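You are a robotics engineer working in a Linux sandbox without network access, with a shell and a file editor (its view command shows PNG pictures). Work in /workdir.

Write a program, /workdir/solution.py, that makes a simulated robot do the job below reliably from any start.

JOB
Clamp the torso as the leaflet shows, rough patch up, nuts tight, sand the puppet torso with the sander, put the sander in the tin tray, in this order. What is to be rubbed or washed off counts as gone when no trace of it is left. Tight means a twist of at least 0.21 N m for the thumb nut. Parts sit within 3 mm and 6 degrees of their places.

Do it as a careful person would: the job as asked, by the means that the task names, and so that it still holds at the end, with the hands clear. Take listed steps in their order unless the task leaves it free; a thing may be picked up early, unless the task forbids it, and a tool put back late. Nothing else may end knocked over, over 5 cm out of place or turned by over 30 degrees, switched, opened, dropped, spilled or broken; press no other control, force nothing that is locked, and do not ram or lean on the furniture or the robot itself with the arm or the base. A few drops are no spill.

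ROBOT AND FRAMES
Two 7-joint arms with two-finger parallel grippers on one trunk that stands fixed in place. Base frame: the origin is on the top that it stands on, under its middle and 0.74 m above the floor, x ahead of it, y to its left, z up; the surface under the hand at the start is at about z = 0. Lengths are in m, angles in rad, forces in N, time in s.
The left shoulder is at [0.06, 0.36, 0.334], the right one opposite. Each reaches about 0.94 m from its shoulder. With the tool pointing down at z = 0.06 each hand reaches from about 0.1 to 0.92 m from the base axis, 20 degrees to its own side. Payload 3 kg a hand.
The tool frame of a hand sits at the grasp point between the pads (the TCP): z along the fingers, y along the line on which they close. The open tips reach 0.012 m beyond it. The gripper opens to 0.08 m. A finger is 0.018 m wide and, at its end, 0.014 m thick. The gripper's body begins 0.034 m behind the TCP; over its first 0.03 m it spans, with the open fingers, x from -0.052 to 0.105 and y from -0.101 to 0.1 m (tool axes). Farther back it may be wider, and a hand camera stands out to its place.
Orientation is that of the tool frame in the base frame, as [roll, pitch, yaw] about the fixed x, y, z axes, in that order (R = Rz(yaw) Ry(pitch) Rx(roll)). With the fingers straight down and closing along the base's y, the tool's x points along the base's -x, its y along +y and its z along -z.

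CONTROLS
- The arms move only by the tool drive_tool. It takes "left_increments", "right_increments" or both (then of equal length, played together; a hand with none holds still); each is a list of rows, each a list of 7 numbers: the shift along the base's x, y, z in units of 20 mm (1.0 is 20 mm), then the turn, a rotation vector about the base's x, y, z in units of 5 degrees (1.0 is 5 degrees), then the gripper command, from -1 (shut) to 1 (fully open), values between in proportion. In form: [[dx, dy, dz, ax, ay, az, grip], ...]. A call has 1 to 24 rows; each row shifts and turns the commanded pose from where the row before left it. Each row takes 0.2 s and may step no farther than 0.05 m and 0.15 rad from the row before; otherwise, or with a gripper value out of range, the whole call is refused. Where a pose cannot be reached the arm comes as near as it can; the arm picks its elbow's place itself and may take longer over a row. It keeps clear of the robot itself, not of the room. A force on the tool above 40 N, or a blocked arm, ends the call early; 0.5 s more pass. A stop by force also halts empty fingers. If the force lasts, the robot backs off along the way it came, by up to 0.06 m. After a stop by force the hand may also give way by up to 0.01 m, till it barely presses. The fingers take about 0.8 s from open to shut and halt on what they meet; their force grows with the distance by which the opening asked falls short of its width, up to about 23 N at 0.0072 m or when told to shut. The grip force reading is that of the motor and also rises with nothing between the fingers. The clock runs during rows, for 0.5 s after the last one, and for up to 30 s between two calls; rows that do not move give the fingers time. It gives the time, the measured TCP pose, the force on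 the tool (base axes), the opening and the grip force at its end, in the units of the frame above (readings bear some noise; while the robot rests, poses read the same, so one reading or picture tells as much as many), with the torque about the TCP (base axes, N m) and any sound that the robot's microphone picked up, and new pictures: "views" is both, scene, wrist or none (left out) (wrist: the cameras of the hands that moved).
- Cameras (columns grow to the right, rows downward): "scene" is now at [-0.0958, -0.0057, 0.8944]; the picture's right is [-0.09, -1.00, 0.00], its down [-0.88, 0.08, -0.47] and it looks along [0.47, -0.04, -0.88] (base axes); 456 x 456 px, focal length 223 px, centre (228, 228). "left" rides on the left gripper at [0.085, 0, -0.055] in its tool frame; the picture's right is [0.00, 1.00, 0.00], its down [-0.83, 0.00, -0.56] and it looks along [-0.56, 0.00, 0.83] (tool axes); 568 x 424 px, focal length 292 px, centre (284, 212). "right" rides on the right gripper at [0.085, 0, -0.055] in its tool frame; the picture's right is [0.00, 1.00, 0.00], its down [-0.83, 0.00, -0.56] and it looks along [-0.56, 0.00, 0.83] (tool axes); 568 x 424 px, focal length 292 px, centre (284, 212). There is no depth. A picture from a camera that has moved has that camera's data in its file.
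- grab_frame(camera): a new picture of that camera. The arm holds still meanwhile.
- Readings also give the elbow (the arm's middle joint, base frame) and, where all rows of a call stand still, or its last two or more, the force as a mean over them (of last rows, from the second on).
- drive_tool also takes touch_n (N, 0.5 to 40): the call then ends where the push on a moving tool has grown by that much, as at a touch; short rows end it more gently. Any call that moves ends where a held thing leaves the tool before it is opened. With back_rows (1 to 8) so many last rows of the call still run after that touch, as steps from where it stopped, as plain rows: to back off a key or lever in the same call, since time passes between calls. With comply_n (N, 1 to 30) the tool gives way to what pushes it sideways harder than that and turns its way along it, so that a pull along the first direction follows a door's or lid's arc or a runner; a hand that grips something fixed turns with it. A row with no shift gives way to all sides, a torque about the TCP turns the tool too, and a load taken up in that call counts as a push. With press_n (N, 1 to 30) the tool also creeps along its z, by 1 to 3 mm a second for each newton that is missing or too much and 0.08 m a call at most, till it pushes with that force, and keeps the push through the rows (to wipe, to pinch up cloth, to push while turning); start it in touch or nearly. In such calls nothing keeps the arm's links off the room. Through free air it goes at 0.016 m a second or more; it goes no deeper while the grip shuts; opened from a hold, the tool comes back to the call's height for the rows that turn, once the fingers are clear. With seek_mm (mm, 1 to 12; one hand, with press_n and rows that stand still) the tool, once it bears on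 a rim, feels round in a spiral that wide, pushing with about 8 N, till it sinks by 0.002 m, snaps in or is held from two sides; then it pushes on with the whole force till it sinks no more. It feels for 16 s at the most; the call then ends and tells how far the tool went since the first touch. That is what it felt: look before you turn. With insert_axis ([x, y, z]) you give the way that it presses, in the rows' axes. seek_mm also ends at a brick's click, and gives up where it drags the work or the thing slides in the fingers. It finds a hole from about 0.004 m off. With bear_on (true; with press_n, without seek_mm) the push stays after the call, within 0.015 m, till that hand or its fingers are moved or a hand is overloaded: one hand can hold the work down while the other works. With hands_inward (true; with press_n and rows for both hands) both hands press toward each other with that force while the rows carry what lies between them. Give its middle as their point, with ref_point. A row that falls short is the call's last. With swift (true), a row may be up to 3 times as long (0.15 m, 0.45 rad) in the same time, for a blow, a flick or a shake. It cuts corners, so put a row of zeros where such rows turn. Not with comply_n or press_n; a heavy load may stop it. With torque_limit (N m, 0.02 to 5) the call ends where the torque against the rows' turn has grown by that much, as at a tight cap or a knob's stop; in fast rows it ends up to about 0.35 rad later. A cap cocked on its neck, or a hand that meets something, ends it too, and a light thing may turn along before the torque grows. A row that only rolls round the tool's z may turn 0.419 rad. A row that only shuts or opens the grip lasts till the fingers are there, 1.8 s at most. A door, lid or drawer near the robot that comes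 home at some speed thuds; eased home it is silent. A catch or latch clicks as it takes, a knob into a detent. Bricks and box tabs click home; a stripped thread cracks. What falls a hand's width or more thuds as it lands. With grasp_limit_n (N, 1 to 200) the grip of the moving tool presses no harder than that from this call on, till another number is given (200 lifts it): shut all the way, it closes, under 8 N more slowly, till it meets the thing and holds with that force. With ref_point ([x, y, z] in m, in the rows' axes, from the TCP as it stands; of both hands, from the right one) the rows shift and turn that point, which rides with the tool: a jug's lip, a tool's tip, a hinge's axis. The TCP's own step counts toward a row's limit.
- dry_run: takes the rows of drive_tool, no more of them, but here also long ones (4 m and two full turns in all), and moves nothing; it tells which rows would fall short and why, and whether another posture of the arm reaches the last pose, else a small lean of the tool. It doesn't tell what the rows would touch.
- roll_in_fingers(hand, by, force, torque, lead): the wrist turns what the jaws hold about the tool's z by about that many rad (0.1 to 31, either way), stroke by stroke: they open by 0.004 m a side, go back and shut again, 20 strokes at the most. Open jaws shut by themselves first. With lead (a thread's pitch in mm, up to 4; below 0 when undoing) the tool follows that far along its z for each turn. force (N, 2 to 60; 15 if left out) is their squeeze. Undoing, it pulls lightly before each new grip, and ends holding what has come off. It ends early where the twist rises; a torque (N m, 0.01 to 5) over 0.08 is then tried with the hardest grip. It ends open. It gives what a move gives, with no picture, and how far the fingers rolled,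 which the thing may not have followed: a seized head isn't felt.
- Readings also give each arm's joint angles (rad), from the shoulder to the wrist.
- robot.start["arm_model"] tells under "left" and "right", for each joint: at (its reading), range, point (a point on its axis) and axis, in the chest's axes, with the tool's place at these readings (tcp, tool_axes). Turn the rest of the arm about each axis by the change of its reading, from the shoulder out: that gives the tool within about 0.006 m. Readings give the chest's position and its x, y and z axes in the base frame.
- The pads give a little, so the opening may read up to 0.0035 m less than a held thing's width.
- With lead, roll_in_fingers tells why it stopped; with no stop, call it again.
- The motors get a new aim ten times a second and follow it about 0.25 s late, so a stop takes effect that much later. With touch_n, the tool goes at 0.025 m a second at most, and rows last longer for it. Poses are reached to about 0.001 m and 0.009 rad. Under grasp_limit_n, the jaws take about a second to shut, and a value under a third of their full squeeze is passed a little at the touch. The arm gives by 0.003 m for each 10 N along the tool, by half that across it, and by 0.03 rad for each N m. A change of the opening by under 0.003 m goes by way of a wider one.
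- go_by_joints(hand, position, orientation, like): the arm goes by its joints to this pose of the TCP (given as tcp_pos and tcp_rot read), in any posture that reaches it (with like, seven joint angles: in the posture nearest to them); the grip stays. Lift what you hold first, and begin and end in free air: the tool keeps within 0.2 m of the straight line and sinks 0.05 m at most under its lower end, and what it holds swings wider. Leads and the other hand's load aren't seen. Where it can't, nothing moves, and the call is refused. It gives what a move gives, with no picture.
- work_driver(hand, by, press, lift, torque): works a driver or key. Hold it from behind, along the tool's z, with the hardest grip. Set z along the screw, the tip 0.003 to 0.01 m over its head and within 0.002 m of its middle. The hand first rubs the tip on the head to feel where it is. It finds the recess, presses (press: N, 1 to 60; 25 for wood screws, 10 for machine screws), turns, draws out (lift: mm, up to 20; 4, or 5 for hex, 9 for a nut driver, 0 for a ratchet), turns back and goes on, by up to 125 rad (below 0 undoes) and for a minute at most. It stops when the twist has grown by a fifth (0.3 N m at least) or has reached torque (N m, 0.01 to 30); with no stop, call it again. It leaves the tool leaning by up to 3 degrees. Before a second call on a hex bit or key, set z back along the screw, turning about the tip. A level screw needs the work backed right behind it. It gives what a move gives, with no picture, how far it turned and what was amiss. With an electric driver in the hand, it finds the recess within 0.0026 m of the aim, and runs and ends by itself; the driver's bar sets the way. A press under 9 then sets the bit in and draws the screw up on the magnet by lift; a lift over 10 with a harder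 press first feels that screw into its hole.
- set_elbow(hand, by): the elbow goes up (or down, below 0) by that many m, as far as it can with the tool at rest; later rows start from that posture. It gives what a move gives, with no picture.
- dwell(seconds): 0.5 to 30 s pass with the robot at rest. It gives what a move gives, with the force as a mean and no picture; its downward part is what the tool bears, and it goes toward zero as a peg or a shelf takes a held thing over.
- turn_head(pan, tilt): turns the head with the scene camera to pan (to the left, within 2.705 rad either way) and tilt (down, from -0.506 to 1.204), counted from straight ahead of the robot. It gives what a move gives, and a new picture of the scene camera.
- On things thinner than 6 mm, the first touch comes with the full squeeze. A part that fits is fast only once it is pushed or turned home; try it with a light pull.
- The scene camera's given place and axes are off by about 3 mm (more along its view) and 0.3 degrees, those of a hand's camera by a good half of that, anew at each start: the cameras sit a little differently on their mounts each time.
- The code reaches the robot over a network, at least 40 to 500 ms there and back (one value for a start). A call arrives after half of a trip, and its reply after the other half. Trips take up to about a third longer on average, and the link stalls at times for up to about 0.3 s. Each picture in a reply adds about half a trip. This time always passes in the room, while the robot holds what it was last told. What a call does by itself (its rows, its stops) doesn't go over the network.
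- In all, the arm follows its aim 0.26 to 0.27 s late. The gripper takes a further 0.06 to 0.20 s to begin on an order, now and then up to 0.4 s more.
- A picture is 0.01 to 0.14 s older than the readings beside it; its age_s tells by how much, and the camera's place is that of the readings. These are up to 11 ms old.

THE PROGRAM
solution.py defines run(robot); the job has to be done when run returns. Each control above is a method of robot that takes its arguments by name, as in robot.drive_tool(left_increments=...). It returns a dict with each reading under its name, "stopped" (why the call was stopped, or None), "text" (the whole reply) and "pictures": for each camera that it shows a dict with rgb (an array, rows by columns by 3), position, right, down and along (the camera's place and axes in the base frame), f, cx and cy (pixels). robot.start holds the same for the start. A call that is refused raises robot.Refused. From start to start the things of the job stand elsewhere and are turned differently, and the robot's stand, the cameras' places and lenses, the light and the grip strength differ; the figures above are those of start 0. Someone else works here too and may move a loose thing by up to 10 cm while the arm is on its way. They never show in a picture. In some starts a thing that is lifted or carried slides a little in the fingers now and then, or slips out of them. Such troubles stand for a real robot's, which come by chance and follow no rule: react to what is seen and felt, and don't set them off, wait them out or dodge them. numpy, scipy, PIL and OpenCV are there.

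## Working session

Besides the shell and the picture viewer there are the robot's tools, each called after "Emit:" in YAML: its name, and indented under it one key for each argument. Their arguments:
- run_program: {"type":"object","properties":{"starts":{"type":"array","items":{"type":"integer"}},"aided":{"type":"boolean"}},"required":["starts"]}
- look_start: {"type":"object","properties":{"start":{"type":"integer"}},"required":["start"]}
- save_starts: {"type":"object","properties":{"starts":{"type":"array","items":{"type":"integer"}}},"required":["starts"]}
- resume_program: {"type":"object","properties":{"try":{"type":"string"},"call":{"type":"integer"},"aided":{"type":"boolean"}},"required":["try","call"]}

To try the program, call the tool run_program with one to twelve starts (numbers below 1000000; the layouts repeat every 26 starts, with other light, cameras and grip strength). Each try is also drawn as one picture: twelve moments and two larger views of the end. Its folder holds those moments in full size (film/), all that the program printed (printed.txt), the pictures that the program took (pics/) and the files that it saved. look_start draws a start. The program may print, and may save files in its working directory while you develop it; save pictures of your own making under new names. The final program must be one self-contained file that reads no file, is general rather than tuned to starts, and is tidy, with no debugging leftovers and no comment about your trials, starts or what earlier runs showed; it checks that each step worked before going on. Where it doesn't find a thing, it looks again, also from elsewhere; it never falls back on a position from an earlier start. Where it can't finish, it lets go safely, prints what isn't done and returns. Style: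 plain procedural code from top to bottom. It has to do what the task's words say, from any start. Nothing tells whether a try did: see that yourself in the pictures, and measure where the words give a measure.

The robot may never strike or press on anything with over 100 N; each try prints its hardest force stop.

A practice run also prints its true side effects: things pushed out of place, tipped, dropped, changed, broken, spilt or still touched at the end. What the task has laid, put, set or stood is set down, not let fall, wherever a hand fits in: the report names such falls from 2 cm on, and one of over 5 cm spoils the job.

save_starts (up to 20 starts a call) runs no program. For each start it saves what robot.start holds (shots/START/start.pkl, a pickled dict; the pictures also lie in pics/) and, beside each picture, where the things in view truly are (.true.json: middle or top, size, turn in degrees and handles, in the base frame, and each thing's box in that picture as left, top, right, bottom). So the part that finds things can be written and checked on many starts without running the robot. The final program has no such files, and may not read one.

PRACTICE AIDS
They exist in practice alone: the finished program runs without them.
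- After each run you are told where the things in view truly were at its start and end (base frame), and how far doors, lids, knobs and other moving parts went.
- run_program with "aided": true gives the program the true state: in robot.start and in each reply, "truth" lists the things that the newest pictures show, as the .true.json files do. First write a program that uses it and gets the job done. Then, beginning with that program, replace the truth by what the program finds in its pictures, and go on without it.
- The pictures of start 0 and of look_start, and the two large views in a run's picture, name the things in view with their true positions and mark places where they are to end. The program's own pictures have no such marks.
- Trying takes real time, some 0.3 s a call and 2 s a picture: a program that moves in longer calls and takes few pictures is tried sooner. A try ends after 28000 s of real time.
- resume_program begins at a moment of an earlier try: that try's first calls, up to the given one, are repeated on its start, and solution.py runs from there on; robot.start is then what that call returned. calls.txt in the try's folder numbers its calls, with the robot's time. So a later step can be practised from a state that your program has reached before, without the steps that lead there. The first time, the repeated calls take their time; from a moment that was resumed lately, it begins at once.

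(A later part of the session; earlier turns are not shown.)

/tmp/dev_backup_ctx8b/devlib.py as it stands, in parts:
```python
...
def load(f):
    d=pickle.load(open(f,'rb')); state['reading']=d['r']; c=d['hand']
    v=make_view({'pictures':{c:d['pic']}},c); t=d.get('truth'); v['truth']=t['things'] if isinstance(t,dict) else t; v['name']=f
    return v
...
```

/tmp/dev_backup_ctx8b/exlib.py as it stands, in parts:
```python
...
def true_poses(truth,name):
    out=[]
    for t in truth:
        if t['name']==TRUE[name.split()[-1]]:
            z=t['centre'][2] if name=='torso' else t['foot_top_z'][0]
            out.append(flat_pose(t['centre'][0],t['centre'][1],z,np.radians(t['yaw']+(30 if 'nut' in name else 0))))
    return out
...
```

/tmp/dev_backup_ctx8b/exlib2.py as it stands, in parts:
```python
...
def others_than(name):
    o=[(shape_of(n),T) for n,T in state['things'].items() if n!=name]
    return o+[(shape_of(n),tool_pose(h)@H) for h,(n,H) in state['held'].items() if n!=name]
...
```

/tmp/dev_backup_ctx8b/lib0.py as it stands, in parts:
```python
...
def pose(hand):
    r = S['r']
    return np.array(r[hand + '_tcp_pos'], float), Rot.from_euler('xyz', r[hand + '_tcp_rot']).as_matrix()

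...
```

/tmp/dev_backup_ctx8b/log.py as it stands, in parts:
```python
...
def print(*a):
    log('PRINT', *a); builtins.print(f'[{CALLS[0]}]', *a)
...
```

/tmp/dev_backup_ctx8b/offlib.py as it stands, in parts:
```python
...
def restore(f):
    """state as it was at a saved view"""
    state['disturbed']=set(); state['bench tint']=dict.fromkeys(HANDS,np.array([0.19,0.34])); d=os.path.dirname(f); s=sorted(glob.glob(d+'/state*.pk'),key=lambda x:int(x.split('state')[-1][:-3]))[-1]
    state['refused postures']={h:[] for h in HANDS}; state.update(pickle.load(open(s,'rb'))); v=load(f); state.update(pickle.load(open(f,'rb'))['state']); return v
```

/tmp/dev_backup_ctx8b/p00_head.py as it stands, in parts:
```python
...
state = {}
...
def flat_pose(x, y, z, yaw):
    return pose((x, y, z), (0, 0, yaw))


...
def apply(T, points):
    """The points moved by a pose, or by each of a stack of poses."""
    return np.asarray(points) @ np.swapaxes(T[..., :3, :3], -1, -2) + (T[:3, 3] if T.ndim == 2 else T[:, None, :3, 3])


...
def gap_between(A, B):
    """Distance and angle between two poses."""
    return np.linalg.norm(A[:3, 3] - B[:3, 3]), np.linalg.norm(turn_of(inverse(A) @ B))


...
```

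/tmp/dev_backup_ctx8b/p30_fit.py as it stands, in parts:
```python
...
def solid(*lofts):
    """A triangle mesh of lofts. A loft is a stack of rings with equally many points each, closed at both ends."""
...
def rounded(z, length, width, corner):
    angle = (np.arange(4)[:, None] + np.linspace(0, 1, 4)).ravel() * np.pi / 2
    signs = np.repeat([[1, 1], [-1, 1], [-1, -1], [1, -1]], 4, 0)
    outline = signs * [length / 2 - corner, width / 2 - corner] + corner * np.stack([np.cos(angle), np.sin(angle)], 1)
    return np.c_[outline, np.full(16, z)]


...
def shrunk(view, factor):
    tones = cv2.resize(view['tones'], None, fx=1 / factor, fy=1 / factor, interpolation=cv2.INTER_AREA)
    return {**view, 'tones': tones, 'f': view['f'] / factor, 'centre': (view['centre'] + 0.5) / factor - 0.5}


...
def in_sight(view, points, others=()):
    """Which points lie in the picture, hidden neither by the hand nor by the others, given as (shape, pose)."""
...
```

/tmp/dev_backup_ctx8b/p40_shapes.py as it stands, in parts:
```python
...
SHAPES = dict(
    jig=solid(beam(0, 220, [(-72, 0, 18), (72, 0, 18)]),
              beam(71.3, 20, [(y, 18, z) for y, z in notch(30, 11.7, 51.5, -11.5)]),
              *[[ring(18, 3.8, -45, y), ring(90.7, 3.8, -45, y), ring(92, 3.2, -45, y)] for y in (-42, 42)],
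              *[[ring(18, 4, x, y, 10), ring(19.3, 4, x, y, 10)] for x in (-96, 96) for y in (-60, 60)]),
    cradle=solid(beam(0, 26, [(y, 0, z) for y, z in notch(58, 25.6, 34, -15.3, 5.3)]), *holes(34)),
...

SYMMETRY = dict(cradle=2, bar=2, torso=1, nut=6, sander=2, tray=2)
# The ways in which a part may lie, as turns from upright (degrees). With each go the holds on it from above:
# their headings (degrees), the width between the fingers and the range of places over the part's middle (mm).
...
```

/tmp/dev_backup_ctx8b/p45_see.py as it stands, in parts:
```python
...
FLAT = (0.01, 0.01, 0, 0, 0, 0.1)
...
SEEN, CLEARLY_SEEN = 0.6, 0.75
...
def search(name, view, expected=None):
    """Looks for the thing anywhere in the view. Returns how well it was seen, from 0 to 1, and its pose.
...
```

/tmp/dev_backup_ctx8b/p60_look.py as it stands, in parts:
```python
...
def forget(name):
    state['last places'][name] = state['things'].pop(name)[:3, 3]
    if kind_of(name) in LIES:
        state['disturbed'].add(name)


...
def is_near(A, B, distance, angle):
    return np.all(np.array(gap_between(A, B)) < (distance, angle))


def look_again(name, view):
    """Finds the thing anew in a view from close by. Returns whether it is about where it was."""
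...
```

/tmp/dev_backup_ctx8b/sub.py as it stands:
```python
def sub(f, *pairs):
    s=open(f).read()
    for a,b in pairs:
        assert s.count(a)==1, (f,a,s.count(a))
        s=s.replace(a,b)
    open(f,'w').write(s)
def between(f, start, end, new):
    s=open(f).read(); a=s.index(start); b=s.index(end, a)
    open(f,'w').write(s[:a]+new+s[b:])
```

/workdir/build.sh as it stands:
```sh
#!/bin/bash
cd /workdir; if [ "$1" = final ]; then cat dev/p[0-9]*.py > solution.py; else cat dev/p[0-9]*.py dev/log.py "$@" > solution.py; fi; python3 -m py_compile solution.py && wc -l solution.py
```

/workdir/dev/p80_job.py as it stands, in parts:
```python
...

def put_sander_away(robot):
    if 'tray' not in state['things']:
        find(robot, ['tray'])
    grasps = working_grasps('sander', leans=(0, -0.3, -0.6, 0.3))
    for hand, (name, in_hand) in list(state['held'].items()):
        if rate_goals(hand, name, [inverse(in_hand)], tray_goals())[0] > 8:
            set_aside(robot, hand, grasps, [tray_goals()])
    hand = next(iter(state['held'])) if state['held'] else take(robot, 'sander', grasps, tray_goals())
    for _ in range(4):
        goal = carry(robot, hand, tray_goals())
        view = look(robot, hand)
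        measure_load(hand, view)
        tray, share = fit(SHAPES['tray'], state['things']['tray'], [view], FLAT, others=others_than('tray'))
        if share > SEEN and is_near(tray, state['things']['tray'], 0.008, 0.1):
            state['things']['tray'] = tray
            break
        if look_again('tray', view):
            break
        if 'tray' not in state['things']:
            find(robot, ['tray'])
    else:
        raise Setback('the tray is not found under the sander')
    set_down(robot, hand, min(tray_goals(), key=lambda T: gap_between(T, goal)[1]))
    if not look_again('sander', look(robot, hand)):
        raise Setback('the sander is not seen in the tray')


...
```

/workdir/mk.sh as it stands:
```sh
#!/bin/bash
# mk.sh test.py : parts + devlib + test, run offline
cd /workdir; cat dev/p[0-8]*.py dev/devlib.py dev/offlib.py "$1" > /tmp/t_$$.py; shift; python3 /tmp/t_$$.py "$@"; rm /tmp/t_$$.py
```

```bash
cd /workdir && python3 - <<'E'
exec(open('dev/sub.py').read())
sub('dev/p40_shapes.py',("""
SYMMETRY = dict(""","""TRAY_FROM_CLOSE_BY = solid([rounded(0, 118, 103, 9), rounded(17, 125, 110, 11.5), rounded(17.05, 120, 105, 10), rounded(2.5, 114, 99, 5.5)])

SYMMETRY = dict("""))
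sub('dev/p80_job.py',("""        tray, share = fit(SHAPES['tray'], state['things']['tray'], [view], FLAT, others=others_than('tray'))
        if share > SEEN and is_near(tray, state['things']['tray'], 0.008, 0.1):
            state['things']['tray'] = tray
            break
        if look_again('tray', view):
            break
""","""        if is_tray_below(view):
            break
"""),("""def put_sander_away(robot):
""",'''def is_tray_below(view):
    """Finds the tray anew by its rim and its floor. Returns whether it is about where it was."""
    last, small = state['things']['tray'], shrunk(view, 2)
    starts = [T @ pose((x, y, 0)) for T in (last, search('tray', view, last)[1]) for x in (-0.01, 0, 0.01) for y in (-0.01, 0, 0.01)]
    tray, share = max((fit(TRAY_FROM_CLOSE_BY, start, [small], FLAT, others=others_than('tray')) for start in starts),
                      key=lambda result: result[1])
    if share < 0.55:
        forget('tray')
        return False
    state['things']['tray'] = tray
    return gap_between(tray, last)[0] < 0.012


def put_sander_away(robot):
'''))
E
cat > dev/t73.py <<'E'
import sys
files=pickle.load(open('/tmp/trayviews.pk','rb'))
rng=np.random.default_rng(1)
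def err(T,G): return 1000*np.linalg.norm((T-G)[:2,3])
_fit=fit; S=[]
def fit(*a,**k):
    r=_fit(*a,**k)
    if a[0] is TRAY_FROM_CLOSE_BY: S.append(r[1])
    return r
out=[]
for f in files[int(sys.argv[1])::2]:
    v=restore(f); G=true_poses(v['truth'],'tray')[0]
    row=[]
    for d in (0.005,0.025,0.05,0.1):
        a=rng.integers(4)*np.pi/2; T0=G@flat_pose(d*np.cos(a),d*np.sin(a),0,rng.normal(0,0.04))
        state['things']['tray']=T0; del S[:]; t=time.process_time(); r=is_tray_below(v); t=time.process_time()-t
        row+=[err(state['things']['tray'],G) if 'tray' in state['things'] else 999,max(S[:9]),max(S[9:])]
    out.append(row)
    if max(row[::3])>5: print(f,np.round(row,2),t)
out=np.array(out); print('max',out.max(0),'\nmin',out.min(0),'\nmedian',np.median(out,0))
E
(OMP_NUM_THREADS=1 ./mk.sh dev/t73.py 0 > /tmp/a0.txt 2>&1 &  OMP_NUM_THREADS=1 ./mk.sh dev/t73.py 1 > /tmp/a1.txt 2>&1; wait); cat /tmp/a0.txt /tmp/a1.txt
```

```text
runs/072_start91/v069.pkl [ 0.99  0.76  0.76  0.98  0.63  0.76 16.27  0.38  0.55  0.98  0.46  0.76] 2.221471581000003
runs/072_start93/v070.pkl [  0.76   0.76   0.77   3.96   0.78   0.78   0.76   0.36   0.77 102.52   0.85   0.77] 2.0167645439999546
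max [  4.7605   0.9548   0.9587   4.7601   0.8058   0.9643  16.2734   0.6265   0.9548 102.5155   0.8469   0.9587] 
min [0.3501 0.648  0.65   0.282  0.4559 0.65   0.4328 0.209  0.5508 0.4746 0.2602 0.655 ] 
median [1.3209 0.7903 0.8011 1.4735 0.611  0.7979 1.6204 0.3494 0.7931 1.5445 0.4019 0.8011]
runs/063_start67/v072.pkl [  2.51   0.81   0.8    2.47   0.79   0.81   2.47   0.44   0.81 103.04   0.81   0.81] 1.9676964859999941
runs/072_start88/v065.pkl [1.22 0.83 0.82 7.61 0.49 0.58 1.3  0.37 0.81 1.29 0.3  0.81] 2.289925072000017
runs/072_start94/v089.pkl [2.77 0.91 0.91 2.77 0.73 0.92 9.43 0.44 0.71 2.77 0.34 0.91] 2.707813882000039
max [  4.4104   0.957    0.9783   7.6106   0.8034   0.973    9.4336   0.8262   0.973  103.0419   0.8083   0.973 ] 
min [0.4122 0.7035 0.7049 0.4172 0.4273 0.5771 0.4035 0.2022 0.7104 0.4037 0.2759 0.7104] 
median [1.8137 0.7939 0.7948 1.6788 0.5997 0.7965 2.2853 0.3656 0.7927 1.8641 0.4174 0.8028]
```

```bash
cd /workdir && python3 - <<'E'
exec(open('dev/sub.py').read())
sub('dev/p80_job.py',("""    tray, share = max((fit(TRAY_FROM_CLOSE_BY, start, [small], FLAT, others=others_than('tray')) for start in starts),
                      key=lambda result: result[1])
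""","""    tray, share = max((fit(TRAY_FROM_CLOSE_BY, start, [small], FLAT, others=others_than('tray')) for start in starts),
                      key=lambda result: result[1] * min(0.7, in_sight(view, apply(result[0], SHAPES['tray']['vertices'])).mean()))
"""))
E
(OMP_NUM_THREADS=1 ./mk.sh dev/t73.py 0 > /tmp/a0.txt 2>&1 &  OMP_NUM_THREADS=1 ./mk.sh dev/t73.py 1 > /tmp/a1.txt 2>&1; wait); cat /tmp/a0.txt /tmp/a1.txt
```

```text
runs/072_start91/v069.pkl [ 0.99  0.76  0.76  0.98  0.63  0.76 16.27  0.38  0.55  0.98  0.46  0.76] 2.109559063000006
runs/072_start93/v070.pkl [  0.76   0.76   0.77   3.96   0.78   0.78   0.76   0.36   0.77 102.52   0.85   0.77] 1.887427554999988
max [  4.7605   0.9548   0.9587   4.7601   0.8058   0.9643  16.2734   0.6265   0.9548 102.5155   0.8469   0.9587] 
min [0.3501 0.648  0.65   0.282  0.4559 0.65   0.4328 0.209  0.5508 0.4746 0.2602 0.655 ] 
median [1.3209 0.7903 0.8011 1.4735 0.611  0.7979 1.6204 0.3494 0.7931 1.5445 0.4019 0.8011]
runs/063_start67/v072.pkl [  2.51   0.81   0.8    2.47   0.79   0.81   2.47   0.44   0.81 103.04   0.81   0.81] 1.9175123879999774
runs/072_start88/v065.pkl [1.22 0.83 0.82 7.61 0.49 0.58 1.3  0.37 0.81 1.29 0.3  0.81] 2.131823230000009
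runs/072_start94/v089.pkl [2.77 0.91 0.91 2.77 0.73 0.92 9.43 0.44 0.71 2.77 0.34 0.91] 2.892417203999969
max [  4.4104   0.957    0.9783   7.6106   0.8034   0.973    9.4336   0.8262   0.973  103.0419   0.8083   0.973 ] 
min [0.4122 0.7035 0.7049 0.4172 0.4273 0.5771 0.4035 0.2022 0.7104 0.4037 0.2759 0.7104] 
median [1.8137 0.7939 0.7948 1.6788 0.5997 0.7965 2.2853 0.3656 0.7927 1.8641 0.4174 0.8028]
```

```bash
cd /workdir && cat dev/p10_kin.py dev/p20_move.py
```

```text
# ---------------------------------------------------------------- the arms and the room

HAND_BALLS = np.array([[0, y, z, 0.024] for y in (-0.08, -0.04, 0, 0.04, 0.08) for z in (-0.054, -0.09)]
                      + [[-0.035, 0, -0.058, 0.019], [0.087, 0, -0.064, 0.023], [0, 0.04, -0.005, 0.017], [0, -0.04, -0.005, 0.017],
                         [0, 0, -0.14, 0.055], [0, 0, -0.2, 0.05], [0, 0, -0.26, 0.052]])
MAST_BALLS = np.vstack([[0, 0, 0.025, 0.052], [0.048, 0, 0.088, 0.028],
                        np.linspace([0, 0, 0.1, 0.036], [-0.13, 0, 0.9, 0.05], 24)])


def arm_frames(hand, q):
    """Joint points, joint axes and tool poses for a batch of joint angles."""
    model = state['arm_model'][hand]
    q = np.atleast_2d(q)
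    R = np.tile(np.eye(3), (len(q), 1, 1))
    t = np.tile(np.array(state['reading']['chest position'], float), (len(q), 1))
    points, axes = [], []
    for j in range(7):
        point, axis = np.array(model['point'][j]), unit(np.array(model['axis'][j]))
        points.append(R @ point + t)
        axes.append(R @ axis)
        K = np.cross(np.eye(3), axis)
        angle = (q[:, j] - model['at'][j])[:, None, None]
        R = R @ (np.eye(3) + np.sin(angle) * K + (1 - np.cos(angle)) * (K @ K))
        t = points[-1] - R @ point
    tool = np.tile(np.eye(4), (len(q), 1, 1))
    tool[:, :3, :3] = R @ np.array(model['tool_axes']).T
    tool[:, :3, 3] = R @ np.array(model['tcp']) + t
    return np.stack(points, 1), np.stack(axes, 1), tool


def arm_balls(hand, q):
    """Balls that cover the arm's foot (6), its links (8) and its hand: centres and radii."""
    points, axes, tool = arm_frames(hand, q)
    shoulder, upper, elbow, wrist = points[:, 1], points[:, 2], points[:, 3], points[:, 4]
    foot = [shoulder - drop * UP for drop in (0.29, 0.25, 0.21, 0.1)] + [shoulder + side * axes[:, 1] for side in (-0.06, 0.06)]
    links = [(2 * shoulder + upper) / 3, (shoulder + 2 * upper) / 3, upper,
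             *[elbow + part * (wrist - elbow) for part in (0, 0.25, 0.5, 0.75, 1)]]
    radii = np.r_[0.105, 0.105, 0.105, 0.085, 0.09, 0.09, 0.08, 0.075, 0.075, 0.1, 0.085, 0.075, 0.07, 0.085, HAND_BALLS[:, 3]]
    return np.concatenate([np.stack(foot + links, 1), apply(tool, HAND_BALLS[:, :3])], 1), radii


def other(hand):
    return HANDS[hand == 'left']


def joints(hand):
    return np.array(state['reading'][hand + '_joint angles'], float)


def ball_clearances(hand, centres, radii, other_arm=None):
    """Room left by each row of balls: to the walls and the leaflet, and to the mast, the arm's foot and the other arm.

    The other arm is taken to be at rest unless its posture is given.
    """
    room = np.full(len(centres), 1.0)
    for point, normal in state['edges'][:2]:
        room = np.minimum(room, ((centres - point) @ normal - radii).min(1))
    if state['leaflet'] is not None:
        local = apply(inverse(state['leaflet']), centres)
        outside = np.maximum(np.abs(local[..., 0]) - 0.21, local[..., 2] - 0.27)
        in_front = -0.87 * local[..., 1] + 0.49 * local[..., 2]
        room = np.minimum(room, (np.maximum(outside, in_front) - radii).min(1))
    resting, sizes = arm_balls(other(hand), state['resting'][other(hand)] if other_arm is None else other_arm)
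    fixed = np.vstack([resting[0], resting[0, :4] * [1, -1, 1], MAST_BALLS[:, :3]])
    body = (cdist(centres.reshape(-1, 3), fixed) - np.r_[sizes[:4], sizes[4:] + 0.018, sizes[:4], MAST_BALLS[:, 3]]).min(1)
    return room, (body.reshape(len(centres), -1) - radii).min(1)


def clearances(hand, q, other_arm=None):
    """Room left, for each posture, to the walls and the leaflet and to the rest of the robot."""
    centres, radii = arm_balls(hand, q)
    room, body = ball_clearances(hand, centres[:, 7:], radii[7:], other_arm)
    own = np.linalg.norm(centres[:, 13:, None] - centres[:, None, 4:7], axis=-1) - radii[13:, None] - radii[4:7]
    return room, np.minimum(body, own.min((1, 2)))


def tightness(room, body):
    cost = 6 * np.maximum(0, 1 - room / 0.06) ** 2 + 6 * np.maximum(0, 1 - body / 0.05) ** 2
    return np.where((room < 0.012) | (body < 0.002), np.inf, cost)


def solve_joints(hand, targets, seeds):
    """Joint angles near the seeds for the tool poses, and whether each pose is reached."""
    low, high = np.array(state['arm_model'][hand]['range']).T
    q = np.clip(seeds, low, high)
    for round_ in range(30):
        points, axes, tool = arm_frames(hand, q)
        turn = Rotation.from_matrix(targets[:, :3, :3] @ tool[:, :3, :3].transpose(0, 2, 1)).as_rotvec()
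        error = np.hstack([targets[:, :3, 3] - tool[:, :3, 3], 0.3 * turn])
        size = np.linalg.norm(error, axis=1)
        if size.max() < 2e-4 and round_ > 15:
            break
        J = np.concatenate([np.cross(axes, tool[:, None, :3, 3] - points), 0.3 * axes], 2)
        error *= np.minimum(1, 0.15 / np.maximum(size, 1e-9))[:, None]
        away = (0.5 * (np.maximum(0, low + 0.35 - q) - np.maximum(0, q + 0.35 - high)) * (round_ < 15))[:, :, None]
        across = J.transpose(0, 2, 1)
        step = away + J @ np.linalg.solve(across @ J + 2e-4 * np.eye(6), error[:, :, None] - across @ away)
        q = np.clip(q + step[:, :, 0], low, high)
    return q, size < 1.5e-3


def posture_cost(hand, q):
    """Low for roomy postures with the elbow up; infinite for those that don't fit."""
    low, high = np.array(state['arm_model'][hand]['range']).T
    spare = np.minimum(q - low, high - q)
    elbow_height = arm_frames(hand, q)[0][:, 3, 2]
    cost = tightness(*clearances(hand, q)) + 3 * (np.maximum(0, 1 - spare / 0.3) ** 2).sum(1)
    cost += q ** 2 @ [0, 1.5, 0.15, 0, 0.1, 0, 0] + 6 * np.maximum(0, 0.5 - elbow_height)
    for refused in state['refused postures'][hand]:
        cost += 12 * (np.abs(q - refused).max(1) < 0.3)
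    return np.where(spare.min(1) < 0.03, np.inf, cost)


def postures(hand, routes, spin=0.0):
    """For each route, a list of tool poses, some postures in which to begin it and their costs.

    The last joint alone must be able to roll the tool by spin; if it can't, the robot swings its elbow round instead.
    """
    routes = np.array(routes)
    model = state['arm_model'][hand]
    seeds = [[-swivel, 0.3, swivel, 2.3 + 0.2 * abs(wrist), wrist, 0.7 - 0.35 * abs(wrist), 0]
             for swivel in (-1.0, -0.5, 0.0, 0.5, 1.0) for wrist in (-2.4, -1.2, 0.0, 1.2, 2.4)]
    seeds = np.tile(seeds + [joints(hand)], (len(routes), 1, 1))
    reach = routes[:, 0, :2, 3] - np.array(model['point'][0][:2])
    seeds[:, :-1, 0] += np.arctan2(reach[:, 1:], reach[:, :1]) * np.sign(model['axis'][0][2])
    routes = np.repeat(routes, seeds.shape[1], 0)
    q, cost, path = seeds.reshape(-1, 7), 0, []
    _, axes, tools = arm_frames(hand, q)
    now, wanted = tools[:, :3, 0], routes[:, 0, :3, 0]
    roll = np.arctan2((np.cross(now, wanted) * axes[:, 6]).sum(1), (now * wanted).sum(1))
    middle = np.mean(model['range'][6])
    q[:, 6] = (q[:, 6] + roll - middle + np.pi) % (2 * np.pi) + middle - np.pi
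    for targets in routes.transpose(1, 0, 2, 3):
        q, reached = solve_joints(hand, targets, q)
        cost = np.maximum(cost, np.where(reached, posture_cost(hand, q), np.inf))
        path.append(q)
    cost[np.abs(np.diff(path, axis=0)).max((0, 2), initial=0) > 1.0] = np.inf
    spun = path[0][:, 6] + spin * np.dot(model['axis'][6], model['tool_axes'][2])
    cost[np.abs(spun - middle) > np.ptp(model['range'][6]) / 2] = np.inf
    return path[0].reshape(seeds.shape), cost.reshape(seeds.shape[:2])


# ---------------------------------------------------------------- moving

SAFE_HEIGHT = 0.115
FOLDED = np.array([0, -0.3, 0, 1.35, 0, 2.09, 0])
STILL = (np.zeros(3), np.zeros(3))
HAND_CORNERS = np.array([[0, 0.055, 0.012], [0, -0.055, 0.012], [0.105, 0, -0.045], [-0.052, 0, -0.04],
                         [0, 0.1, -0.034], [0, -0.1, -0.034]])
CAMERA_IN_TOOL = np.array([[0, -0.828, -0.561, 0.085], [1, 0, 0, 0], [0, -0.561, 0.828, -0.055], [0, 0, 0, 1]])


def keep(reading):
    """Takes in the robot's reply, and notices if a held thing is gone."""
    state['reading'] = reading
    for hand, (name, _) in list(state['held'].items()):
        if finger_gap(hand) < 0.012:
            del state['held'][hand]
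            state['disturbed'].add(name)
            state['last places'][name] = tool_pose(hand)[:3, 3]
            raise Setback(f'the {name} slipped out of the fingers')
    return reading


def tool_pose(hand):
    T = pose(state['reading'][hand + '_tcp_pos'])
    T[:3, :3] = Rotation.from_euler('xyz', state['reading'][hand + '_tcp_rot']).as_matrix()
    return T


def finger_gap(hand):
    return state['reading'][hand + '_finger_gap']


def drive(robot, hand, steps, **options):
    """Plays steps of (shift, turn) in m and rad with the hand's present grip. Returns why it stopped early, or None."""
    rows = [[*(np.asarray(shift) / 0.02), *(np.degrees(turn) / 5), state['opening'][hand] / 0.04 - 1] for shift, turn in steps]
    stopped = keep(robot.drive_tool(**{hand + '_increments': np.array(rows).tolist()}, **options))['stopped']
    for shift, turn in steps:
        aim = state['aim'][hand]
        state['aim'][hand] = pose(aim[:3, 3] + shift, turn) @ pose(turn=turn_of(aim))
    if stopped or options.keys() & {'press_n', 'comply_n'}:
        state['aim'][hand] = tool_pose(hand)
    return stopped


def slide(robot, hand, target, step=0.02, **options):
    """Moves the tool in a straight line. Returns why it stopped early, or None."""
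    start = state['aim'][hand]
    shift, turn = target[:3, 3] - start[:3, 3], turn_of(target @ inverse(start))
    count = int(max(1, np.ceil(np.linalg.norm(shift) / step), np.ceil(np.linalg.norm(turn) / 0.12)))
    for first in range(0, count, 24):
        stopped = drive(robot, hand, [(shift / count, turn / count)] * min(24, count - first), **options)
        if stopped:
            return stopped
    return None


def set_grip(robot, hand, opening):
    state['opening'][hand] = min(opening, 0.08)
    drive(robot, hand, [STILL] * 4)


def go(robot, hand, target, q=None):
    """One move by the joints, which also is the most exact way to make a small correction."""
    like = joints(hand) if q is None else q
    try:
        reading = keep(robot.go_by_joints(hand=hand, position=target[:3, 3].tolist(), like=like.tolist(),
                                          orientation=Rotation.from_matrix(target[:3, :3]).as_euler('xyz').tolist()))
    except robot.Refused:
        return False
    state['aim'][hand] = tool_pose(hand) if reading['stopped'] else target
    return not reading['stopped']


def clearances_under_way(hand, q):
    """Like clearances, with the other arm where it is now. A held part adds two rows; it needs less of a margin."""
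    other_arm = joints(other(hand))
    rows = clearances(hand, q, other_arm)
    if hand in state['held']:
        rows += ball_clearances(hand, apply(arm_frames(hand, q)[2], load_points(hand)), -0.015, other_arm)
    return np.array(rows)


def way_is_free(hand, start, end):
    """Whether the straight way in joint space stays clear of everything and near the tool's straight line."""
    q = np.linspace(start, end, 5 + int(np.abs(end - start).max() / 0.08))
    tool = arm_frames(hand, q)[2]
    spare = clearances_under_way(hand, q)
    lowest = apply(tool, np.vstack([HAND_CORNERS, load_points(hand)]))[:, :, 2].min(1)
    tcp = tool[:, :3, 3]
    astray = np.linalg.norm(tcp[:, None] - np.linspace(tcp[0], tcp[-1], 20), axis=-1).min(1).max()
    return (np.all(spare.min(1) >= spare[:, [0, -1]].min(1, initial=0.04) - 0.003)
            and lowest.min() >= min(SAFE_HEIGHT, lowest[0], lowest[-1]) - 0.006
            and astray < 0.18 and tcp[:, 2].min() > min(tcp[0, 2], tcp[-1, 2]) - 0.04)


def plan_way(hand, end):
    """Postures to pass on the way to the posture end; none if no way is found."""
    start = joints(hand)
    if way_is_free(hand, start, end):
        return [end]
    low, high = np.array(state['arm_model'][hand]['range']).T
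    random = state['random']
    ends = arm_frames(hand, np.array([start, end]))[2]
    lifted = [solve_joints(hand, np.array([raised(T, h) for h in (0.04, 0.1, 0.2)]), np.tile(q, (3, 1)))[0]
              for T, q in zip(ends, (start, end))]
    between = start + (end - start) * random.uniform(-0.1, 1.1, (250, 7)) + random.normal(0, 0.25, (250, 7))
    between[:, [1, 3]] -= random.uniform(0, 0.4, (250, 2))
    nearby = [q + random.normal(0, 0.2, (40, 7)) for q in (start, end)]
    nodes = np.clip(np.vstack([*lifted, between, *nearby]), low + 0.1, high - 0.1)
    tools = arm_frames(hand, nodes)[2]
    fits = (clearances_under_way(hand, nodes).min(0) > 0.04) & (tools[:, 2, 2] < 0.2) & (tools[:, 2, 3] > SAFE_HEIGHT + 0.06)
    nodes = np.vstack([start, nodes[fits], end])
    too_high = np.r_[0, np.maximum(0, tools[fits, 2, 3] - 0.25), 0] * (hand in state['held'])
    lengths = np.linalg.norm((nodes[:, None] - nodes) * [2, 2, 1.5, 1.5, 0.7, 0.7, 0.4], axis=-1) + 0.5 + 10 * too_high
    checked = set()
    for _ in range(600):
        before = shortest_path(lengths, method='D', indices=0, return_predecessors=True)[1]
        path = [len(nodes) - 1]
        while before[path[0]] >= 0:
            path.insert(0, before[path[0]])
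        if path[0] != 0:
            return []
        for a, b in zip(path, path[1:]):
            if (a, b) not in checked and not way_is_free(hand, nodes[a], nodes[b]):
                lengths[a, b] = lengths[b, a] = np.inf
                break
            checked.add((a, b))
        else:
            return list(nodes[path[1:]])
    return []


def travel(robot, hand, target, end):
    """Takes the tool through free air to the target, in the posture end. Returns whether it got there."""
    for stride in (0.8, 0.3):
        way = plan_way(hand, end)
        stops = [q for a, b in zip([joints(hand), *way], way)
                 for q in np.linspace(a, b, 2 + int(np.linalg.norm((b - a) * [1, 1, 1, 1, 1, 1, 0.5]) / stride))[1:]]
        if way and all(go(robot, hand, arm_frames(hand, q)[2][0], q) for q in stops[:-1]) and go(robot, hand, target, end):
            return True
        if way and state['reading']['stopped']:
            state['bumps'] += 1
            state['refused postures'][hand].append(end)
            raise Setback(f'the {hand} arm met something on its way')
    return False


def begin_route(robot, hand, routes, penalties=0.0, spin=0.0):
    """Travels to the start of the best route that the arm can follow. Returns its number, or None."""
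    q, cost = postures(hand, routes, spin)
    if np.isfinite(cost.min()):
        park(robot, other(hand))
        state['working'] = hand
    cost = cost + np.reshape(penalties, (-1, 1)) + 0.15 * np.abs(q - joints(hand)).sum(2)
    for _ in range(6):
        number, posture = np.unravel_index(cost.argmin(), cost.shape)
        if not np.isfinite(cost.min()):
            break
        if travel(robot, hand, routes[number][0], q[number, posture]):
            return number
        state['refused postures'][hand].append(q[number, posture])
        cost[np.abs(q - q[number, posture]).max(2) < 0.3] = np.inf
    return None


def by_ease(hands, routes):
    """The hands, the one that can best follow one of the routes first."""
    return sorted(hands, key=lambda hand: postures(hand, routes)[1].min() + (hand != state['working']))


def choose_resting_postures():
    """An arm rests folded up high, turned as far outward as the walls allow."""
    for hand in HANDS:
        q = np.tile(FOLDED, (15, 1))
        q[:, 0] = np.linspace(-0.6, 1.3, 15)
        spare = np.minimum(*clearances(hand, q))
        state['resting'][hand] = q[np.argmax(spare > min(0.03, spare.max() - 0.01))]


def park(robot, hand):
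    end = state['resting'][hand]
    if np.abs(end - joints(hand)).max() > 0.2 and not travel(robot, hand, arm_frames(hand, end)[2][0], end):
        raise Setback(f'the {hand} arm found no way to its resting place')


def viewing_pose(point, distance, yaw, lean):
    """The tool pose at which its camera has the point ahead, a little clear of the fingers."""
    T = tool_down((0, 0, 0), yaw, lean)
    return pose(point - apply(T @ CAMERA_IN_TOOL, distance * unit(np.array([0, -0.12, 1])))) @ T
```

```bash
cd /workdir && python3 - <<'E'
exec(open('dev/sub.py').read())
between('dev/p80_job.py',"    last, small = state['things']['tray'], shrunk(view, 2)\n","    if share < 0.55:\n        forget('tray')","""    last, small, others = state['things']['tray'], shrunk(view, 2), others_than('tray')
    starts = [T @ pose((x, y, 0)) for T in (last, search('tray', view, last)[1]) for x in (-0.01, 0, 0.01) for y in (-0.01, 0, 0.01)]
    fits = [fit(TRAY_FROM_CLOSE_BY, start, [small], FLAT, others=others) for start in starts]
    shares = [share * min(1, 2 * in_sight(view, apply(T, SHAPES['tray']['vertices']), others).mean()) for T, share in fits]
""")
E
grep -n -A18 "^def is_tray_below" dev/p80_job.py; cat dev/sub.py
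```

```text
236:def is_tray_below(view):
237-    """Finds the tray anew by its rim and its floor. Returns whether it is about where it was."""
238-    last, small, others = state['things']['tray'], shrunk(view, 2), others_than('tray')
239-    starts = [T @ pose((x, y, 0)) for T in (last, search('tray', view, last)[1]) for x in (-0.01, 0, 0.01) for y in (-0.01, 0, 0.01)]
240-    fits = [fit(TRAY_FROM_CLOSE_BY, start, [small], FLAT, others=others) for start in starts]
241-    shares = [share * min(1, 2 * in_sight(view, apply(T, SHAPES['tray']['vertices']), others).mean()) for T, share in fits]
242-    if share < 0.55:
243-        forget('tray')
244-        return False
245-    state['things']['tray'] = tray
246-    return gap_between(tray, last)[0] < 0.012
247-
248-
249-def put_sander_away(robot):
250-    if 'tray' not in state['things']:
251-        find(robot, ['tray'])
252-    grasps = working_grasps('sander', leans=(0, -0.3, -0.6, 0.3))
253-    for hand, (name, in_hand) in list(state['held'].items()):
254-        if rate_goals(hand, name, [inverse(in_hand)], tray_goals())[0] > 8:
def sub(f, *pairs):
    s=open(f).read()
    for a,b in pairs:
        assert s.count(a)==1, (f,a,s.count(a))
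        s=s.replace(a,b)
    open(f,'w').write(s)
def between(f, start, end, new):
    s=open(f).read(); a=s.index(start); b=s.index(end, a)
    open(f,'w').write(s[:a]+new+s[b:])
```

```bash
cd /workdir && python3 - <<'E'
exec(open('dev/sub.py').read())
sub('dev/p80_job.py',("""    if share < 0.55:
        forget('tray')
        return False
    state['things']['tray'] = tray
    return gap_between(tray, last)[0] < 0.012
""","""    if max(shares) < 0.55:
        forget('tray')
        return False
    state['things']['tray'] = fits[np.argmax(shares)][0]
    return gap_between(state['things']['tray'], last)[0] < 0.012
"""))
E
cat > dev/t74.py <<'E'
files=pickle.load(open('/tmp/trayviews.pk','rb'))
vis=[]
for f in files:
    v=restore(f); G=true_poses(v['truth'],'tray')[0]
    vis.append(in_sight(v, apply(G, SHAPES['tray']['vertices']), others_than('tray')).mean())
print(np.sort(vis))
def err(T,G): return 1000*np.linalg.norm((T-G)[:2,3])
for f in ['runs/072_start93/v070.pkl','runs/063_start67/v072.pkl']:
    v=restore(f); G=true_poses(v['truth'],'tray')[0]
    for a in np.arange(4)*np.pi/2:
        T0=state['things']['tray']=G@flat_pose(0.1*np.cos(a),0.1*np.sin(a),0,0); r=is_tray_below(v)
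        print(r,err(state['things']['tray'],G),in_sight(v, apply(T0, SHAPES['tray']['vertices']), others_than('tray')).mean())
E
./mk.sh dev/t74.py
```

```text
[0.5588 0.5882 0.5882 0.5882 0.6176 0.6471 0.6471 0.6765 0.7059 0.7059 0.7059 0.7353 0.7353 0.7647 0.7647 0.7647 0.7647 0.7647 0.7647 0.7647 0.7647 0.7647 0.7647 0.7647
 0.7647 0.7647 0.7647 0.7647 0.7647 0.7647 0.7647 0.7647 0.7647 0.7647 0.7647 0.7647 0.7647 0.7647 0.7647 0.7647 0.7647 0.7647 0.7647 0.7647 0.7647 0.7647 0.7647 0.7647
 0.7647 0.7647 0.7647 0.7647 0.7647 0.7647 0.7941 0.8529 0.8529 0.8824 0.8824 0.9118 0.9706 0.9706 0.9706 0.9706 1.     1.     1.     1.     1.     1.     1.     1.
 1.    ]
False 0.7596113505844624 0.47058823529411764
False 0.7552416076759223 0.7941176470588235
False 0.7559749323947788 0.38235294117647056
False 0.7379147656369072 0.8823529411764706
False 2.465455321019578 0.47058823529411764
False 2.4722422136622244 0.9117647058823529
False 2.4667923299517933 0.47058823529411764
False 2.4724401081089367 0.8529411764705882
```

```bash
cd /workdir && cp -r dev /tmp/dev_backup_ctx9 && ./build.sh
```

```text
1884 solution.py
```

Emit:
run_program:
  starts: [94,63,96,97,98,99,100,101]
  aided: true

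```text
start 94: the program ran to its end; ended at 880 s after 527 calls; force stops 0; side effects: none; picture: runs/073_start94/film.png
truly, at the start (base frame, m): waist cradle middle [0.319, 0.099, 0.017], turned 62.0 degrees; puppet torso middle [0.475, 0.139, 0.031], turned -100.0 degrees; clamp bar middle [0.203, -0.103, 0.013], turned 31.0 degrees; thumb nut middle [0.336, -0.288, 0.009], turned 65.0 degrees; thumb nut middle [0.224, -0.315, 0.009], turned 84.0 degrees; sander middle [0.43, -0.357, 0.016], turned 6.0 degrees; jig tray top [0.266, -0.48, 0.004], turned -16.0 degrees; leaflet middle [0.625, -0.201, 0.133], turned -99.0 degrees; torso rest middle [0.475, 0.14, 0.014], turned -100.0 degrees; tin tray middle [0.266, -0.48, 0.009], turned -16.0 degrees
truly, at the end (base frame, m): puppet torso middle [0.349, -0.13, 0.052], turned -99.0 degrees; clamp bar middle [0.357, -0.082, 0.065], turned 81.0 degrees; thumb nut middle [0.398, -0.088, 0.086], turned 141.0 degrees; thumb nut middle [0.315, -0.074, 0.086], turned -22.0 degrees; sander middle [0.267, -0.481, 0.02], turned -16.0 degrees
[527] The torso is clamped and sanded, and the sander is in the tray.

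start 63: the program ran to its end; ended at 1388 s after 748 calls; force stops 0; side effects: none; picture: runs/073_start63/film.png
truly, at the start (base frame, m): waist cradle middle [0.199, 0.041, 0.017], turned -6.0 degrees; puppet torso middle [0.477, 0.324, 0.024], turned 132.0 degrees; clamp bar middle [0.319, -0.18, 0.013], turned 120.0 degrees; thumb nut middle [0.104, -0.143, 0.009], turned 83.0 degrees; thumb nut middle [0.22, -0.122, 0.009], turned -153.0 degrees; sander middle [0.444, -0.182, 0.016], turned 2.0 degrees; jig tray top [0.423, -0.372, 0.004], turned -85.0 degrees; leaflet middle [0.625, -0.06, 0.133], turned -99.0 degrees; torso rest middle [0.534, 0.28, 0.014], turned -115.0 degrees; tin tray middle [0.423, -0.372, 0.009], turned -85.0 degrees
truly, at the end (base frame, m): waist cradle middle [0.357, 0.06, 0.035], turned 81.0 degrees; puppet torso middle [0.349, 0.012, 0.052], turned -99.0 degrees; clamp bar middle [0.357, 0.061, 0.065], turned 81.0 degrees; thumb nut middle [0.315, 0.067, 0.086], turned 93.0 degrees; thumb nut middle [0.398, 0.054, 0.086], turned -65.0 degrees; sander middle [0.424, -0.375, 0.02], turned 5.0 degrees; jig tray top [0.423, -0.372, 0.004], turned -85.0 degrees
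[194] Setback in "put the bar over the torso": the bar does not go down to its place
[398] Setback in "screw the second nut on": the second nut slipped out of the fingers
[667] Setback in "sand the rough patch": the sander slipped out of the fingers
[748] The torso is clamped and sanded, and the sander is in the tray.

start 96: the program ran to its end; ended at 966 s after 542 calls; force stops 0; side effects: none; picture: runs/073_start96/film.png
truly, at the start (base frame, m): waist cradle middle [0.321, 0.089, 0.017], turned -67.0 degrees; puppet torso middle [0.612, 0.21, 0.024], turned -53.0 degrees; clamp bar middle [0.166, -0.128, 0.013], turned -147.0 degrees; thumb nut middle [0.347, -0.351, 0.009], turned -165.0 degrees; thumb nut middle [0.306, -0.298, 0.009], turned -101.0 degrees; sander middle [0.217, -0.249, 0.016], turned -149.0 degrees; jig tray top [0.418, -0.465, 0.004], turned -104.0 degrees; leaflet middle [0.625, -0.201, 0.133], turned -99.0 degrees; torso rest middle [0.542, 0.144, 0.014], turned -96.0 degrees; tin tray middle [0.418, -0.465, 0.009], turned -104.0 degrees
truly, at the end (base frame, m): waist cradle middle [0.357, -0.081, 0.035], turned -99.0 degrees; puppet torso middle [0.349, -0.13, 0.052], turned -99.0 degrees; clamp bar middle [0.357, -0.082, 0.065], turned -99.0 degrees; thumb nut middle [0.398, -0.088, 0.086], turned 165.0 degrees; thumb nut middle [0.315, -0.074, 0.086], turned -123.0 degrees; sander middle [0.422, -0.466, 0.02], turned -74.0 degrees; jig tray top [0.418, -0.465, 0.004], turned -104.0 degrees
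[542] The torso is clamped and sanded, and the sander is in the tray.

start 97: the program ran to its end; ended at 863 s after 516 calls; force stops 0; side effects: none; picture: runs/073_start97/film.png
truly, at the start (base frame, m): waist cradle middle [0.174, 0.051, 0.017], turned 98.0 degrees; puppet torso middle [0.336, 0.295, 0.023], turned -139.0 degrees; clamp bar middle [0.195, -0.287, 0.013], turned -160.0 degrees; thumb nut middle [0.113, -0.109, 0.009], turned 119.0 degrees; thumb nut middle [0.315, -0.311, 0.009], turned -72.0 degrees; sander middle [0.277, -0.163, 0.016], turned -118.0 degrees; jig tray top [0.436, -0.357, 0.004], turned -121.0 degrees; leaflet middle [0.625, -0.06, 0.133], turned -99.0 degrees; tin tray middle [0.436, -0.357, 0.009], turned -121.0 degrees; torso rest middle [0.506, 0.257, 0.014], turned -99.0 degrees
truly, at the end (base frame, m): waist cradle middle [0.357, 0.06, 0.035], turned 81.0 degrees; puppet torso middle [0.349, 0.011, 0.052], turned -99.0 degrees; clamp bar middle [0.357, 0.06, 0.065], turned 80.0 degrees; thumb nut middle [0.315, 0.067, 0.086], turned -162.0 degrees; thumb nut middle [0.398, 0.054, 0.086], turned -71.0 degrees; sander middle [0.436, -0.357, 0.02], turned 88.0 degrees; jig tray top [0.436, -0.357, 0.004], turned -121.0 degrees
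[516] The torso is clamped and sanded, and the sander is in the tray.

start 98: the program ran to its end; ended at 978 s after 516 calls; force stops 0; side effects: none; picture: runs/073_start98/film.png
truly, at the start (base frame, m): waist cradle middle [0.142, 0.007, 0.017], turned -48.0 degrees; puppet torso middle [0.233, 0.226, 0.031], turned -83.0 degrees; clamp bar middle [0.397, -0.281, 0.013], turned -177.0 degrees; sander middle [0.153, -0.144, 0.016], turned 5.0 degrees; jig tray top [0.571, -0.305, 0.004], turned -74.0 degrees; leaflet middle [0.534, 0.05, 0.133], turned -54.0 degrees; tin tray middle [0.571, -0.305, 0.009], turned -74.0 degrees; torso rest middle [0.233, 0.226, 0.014], turned -83.0 degrees
truly, at the end (base frame, m): puppet torso middle [0.289, -0.094, 0.052], turned -55.0 degrees; clamp bar middle [0.26, -0.054, 0.065], turned 126.0 degrees; thumb nut middle [0.294, -0.03, 0.086], turned 149.0 degrees; thumb nut middle [0.225, -0.079, 0.086], turned -33.0 degrees; sander middle [0.572, -0.306, 0.02], turned 15.0 degrees; jig tray top [0.571, -0.305, 0.004], turned -74.0 degrees
[516] The torso is clamped and sanded, and the sander is in the tray.

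start 99: the program ran to its end; ended at 976 s after 525 calls; force stops 0; side effects: none; picture: runs/073_start99/film.png
truly, at the start (base frame, m): waist cradle middle [0.204, 0.076, 0.017], turned -29.0 degrees; puppet torso middle [0.385, 0.282, 0.023], turned -138.0 degrees; clamp bar middle [0.203, -0.284, 0.013], turned 20.0 degrees; sander middle [0.142, -0.126, 0.016], turned 42.0 degrees; jig tray top [0.48, -0.429, 0.004], turned -79.0 degrees; leaflet middle [0.623, -0.119, 0.133], turned -97.0 degrees; torso rest middle [0.506, 0.186, 0.014], turned -99.0 degrees; tin tray middle [0.48, -0.429, 0.009], turned -79.0 degrees
truly, at the end (base frame, m): waist cradle middle [0.357, -0.011, 0.035], turned -99.0 degrees; puppet torso middle [0.349, -0.059, 0.052], turned -99.0 degrees; clamp bar middle [0.356, -0.01, 0.065], turned -99.0 degrees; thumb nut middle [0.398, -0.017, 0.086], turned 86.0 degrees; sander middle [0.483, -0.427, 0.02], turned -49.0 degrees; jig tray top [0.48, -0.429, 0.004], turned -79.0 degrees
[525] The torso is clamped and sanded, and the sander is in the tray.

start 100: the program ran to its end; ended at 921 s after 501 calls; force stops 0; side effects: none; picture: runs/073_start100/film.png
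truly, at the start (base frame, m): waist cradle middle [0.168, 0.057, 0.017], turned 157.0 degrees; puppet torso middle [0.418, 0.409, 0.028], turned 90.0 degrees; clamp bar middle [0.341, -0.187, 0.013], turned -103.0 degrees; sander middle [0.193, -0.059, 0.016], turned 95.0 degrees; jig tray top [0.412, -0.377, 0.004], turned -71.0 degrees; leaflet middle [0.62, -0.066, 0.133], turned -97.0 degrees; torso rest middle [0.467, 0.325, 0.014], turned -78.0 degrees; tin tray middle [0.412, -0.377, 0.009], turned -71.0 degrees
truly, at the end (base frame, m): waist cradle middle [0.357, 0.06, 0.035], turned 81.0 degrees; puppet torso middle [0.349, 0.011, 0.052], turned -99.0 degrees; clamp bar middle [0.356, 0.06, 0.065], turned -99.0 degrees; thumb nut middle [0.398, 0.054, 0.086], turned -18.0 degrees; sander middle [0.412, -0.376, 0.02], turned -41.0 degrees; jig tray top [0.412, -0.377, 0.004], turned -71.0 degrees
[501] The torso is clamped and sanded, and the sander is in the tray.

start 101: the program ran to its end; ended at 1143 s after 604 calls; force stops 1, the hardest at 40 N; side effects: none; picture: runs/073_start101/film.png
truly, at the start (base frame, m): waist cradle middle [0.155, 0.06, 0.017], turned 126.0 degrees; puppet torso middle [0.158, 0.177, 0.028], turned 16.0 degrees; clamp bar middle [0.285, -0.311, 0.013], turned -42.0 degrees; thumb nut middle [0.375, -0.251, 0.009], turned 122.0 degrees; thumb nut middle [0.346, -0.435, 0.009], turned -36.0 degrees; sander middle [0.158, -0.175, 0.016], turned -80.0 degrees; jig tray top [0.598, -0.297, 0.004], turned -31.0 degrees; leaflet middle [0.551, 0.029, 0.133], turned -55.0 degrees; tin tray middle [0.598, -0.297, 0.009], turned -31.0 degrees
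truly, at the end (base frame, m): waist cradle middle [0.259, -0.055, 0.035], turned 126.0 degrees; puppet torso middle [0.289, -0.095, 0.052], turned -54.0 degrees; clamp bar middle [0.259, -0.055, 0.065], turned -54.0 degrees; thumb nut middle [0.294, -0.03, 0.086], turned 123.0 degrees; thumb nut middle [0.225, -0.079, 0.086], turned -60.0 degrees; sander middle [0.597, -0.298, 0.02], turned -2.0 degrees; jig tray top [0.598, -0.297, 0.004], turned -31.0 degrees
[604] The torso is clamped and sanded, and the sander is in the tray.
```

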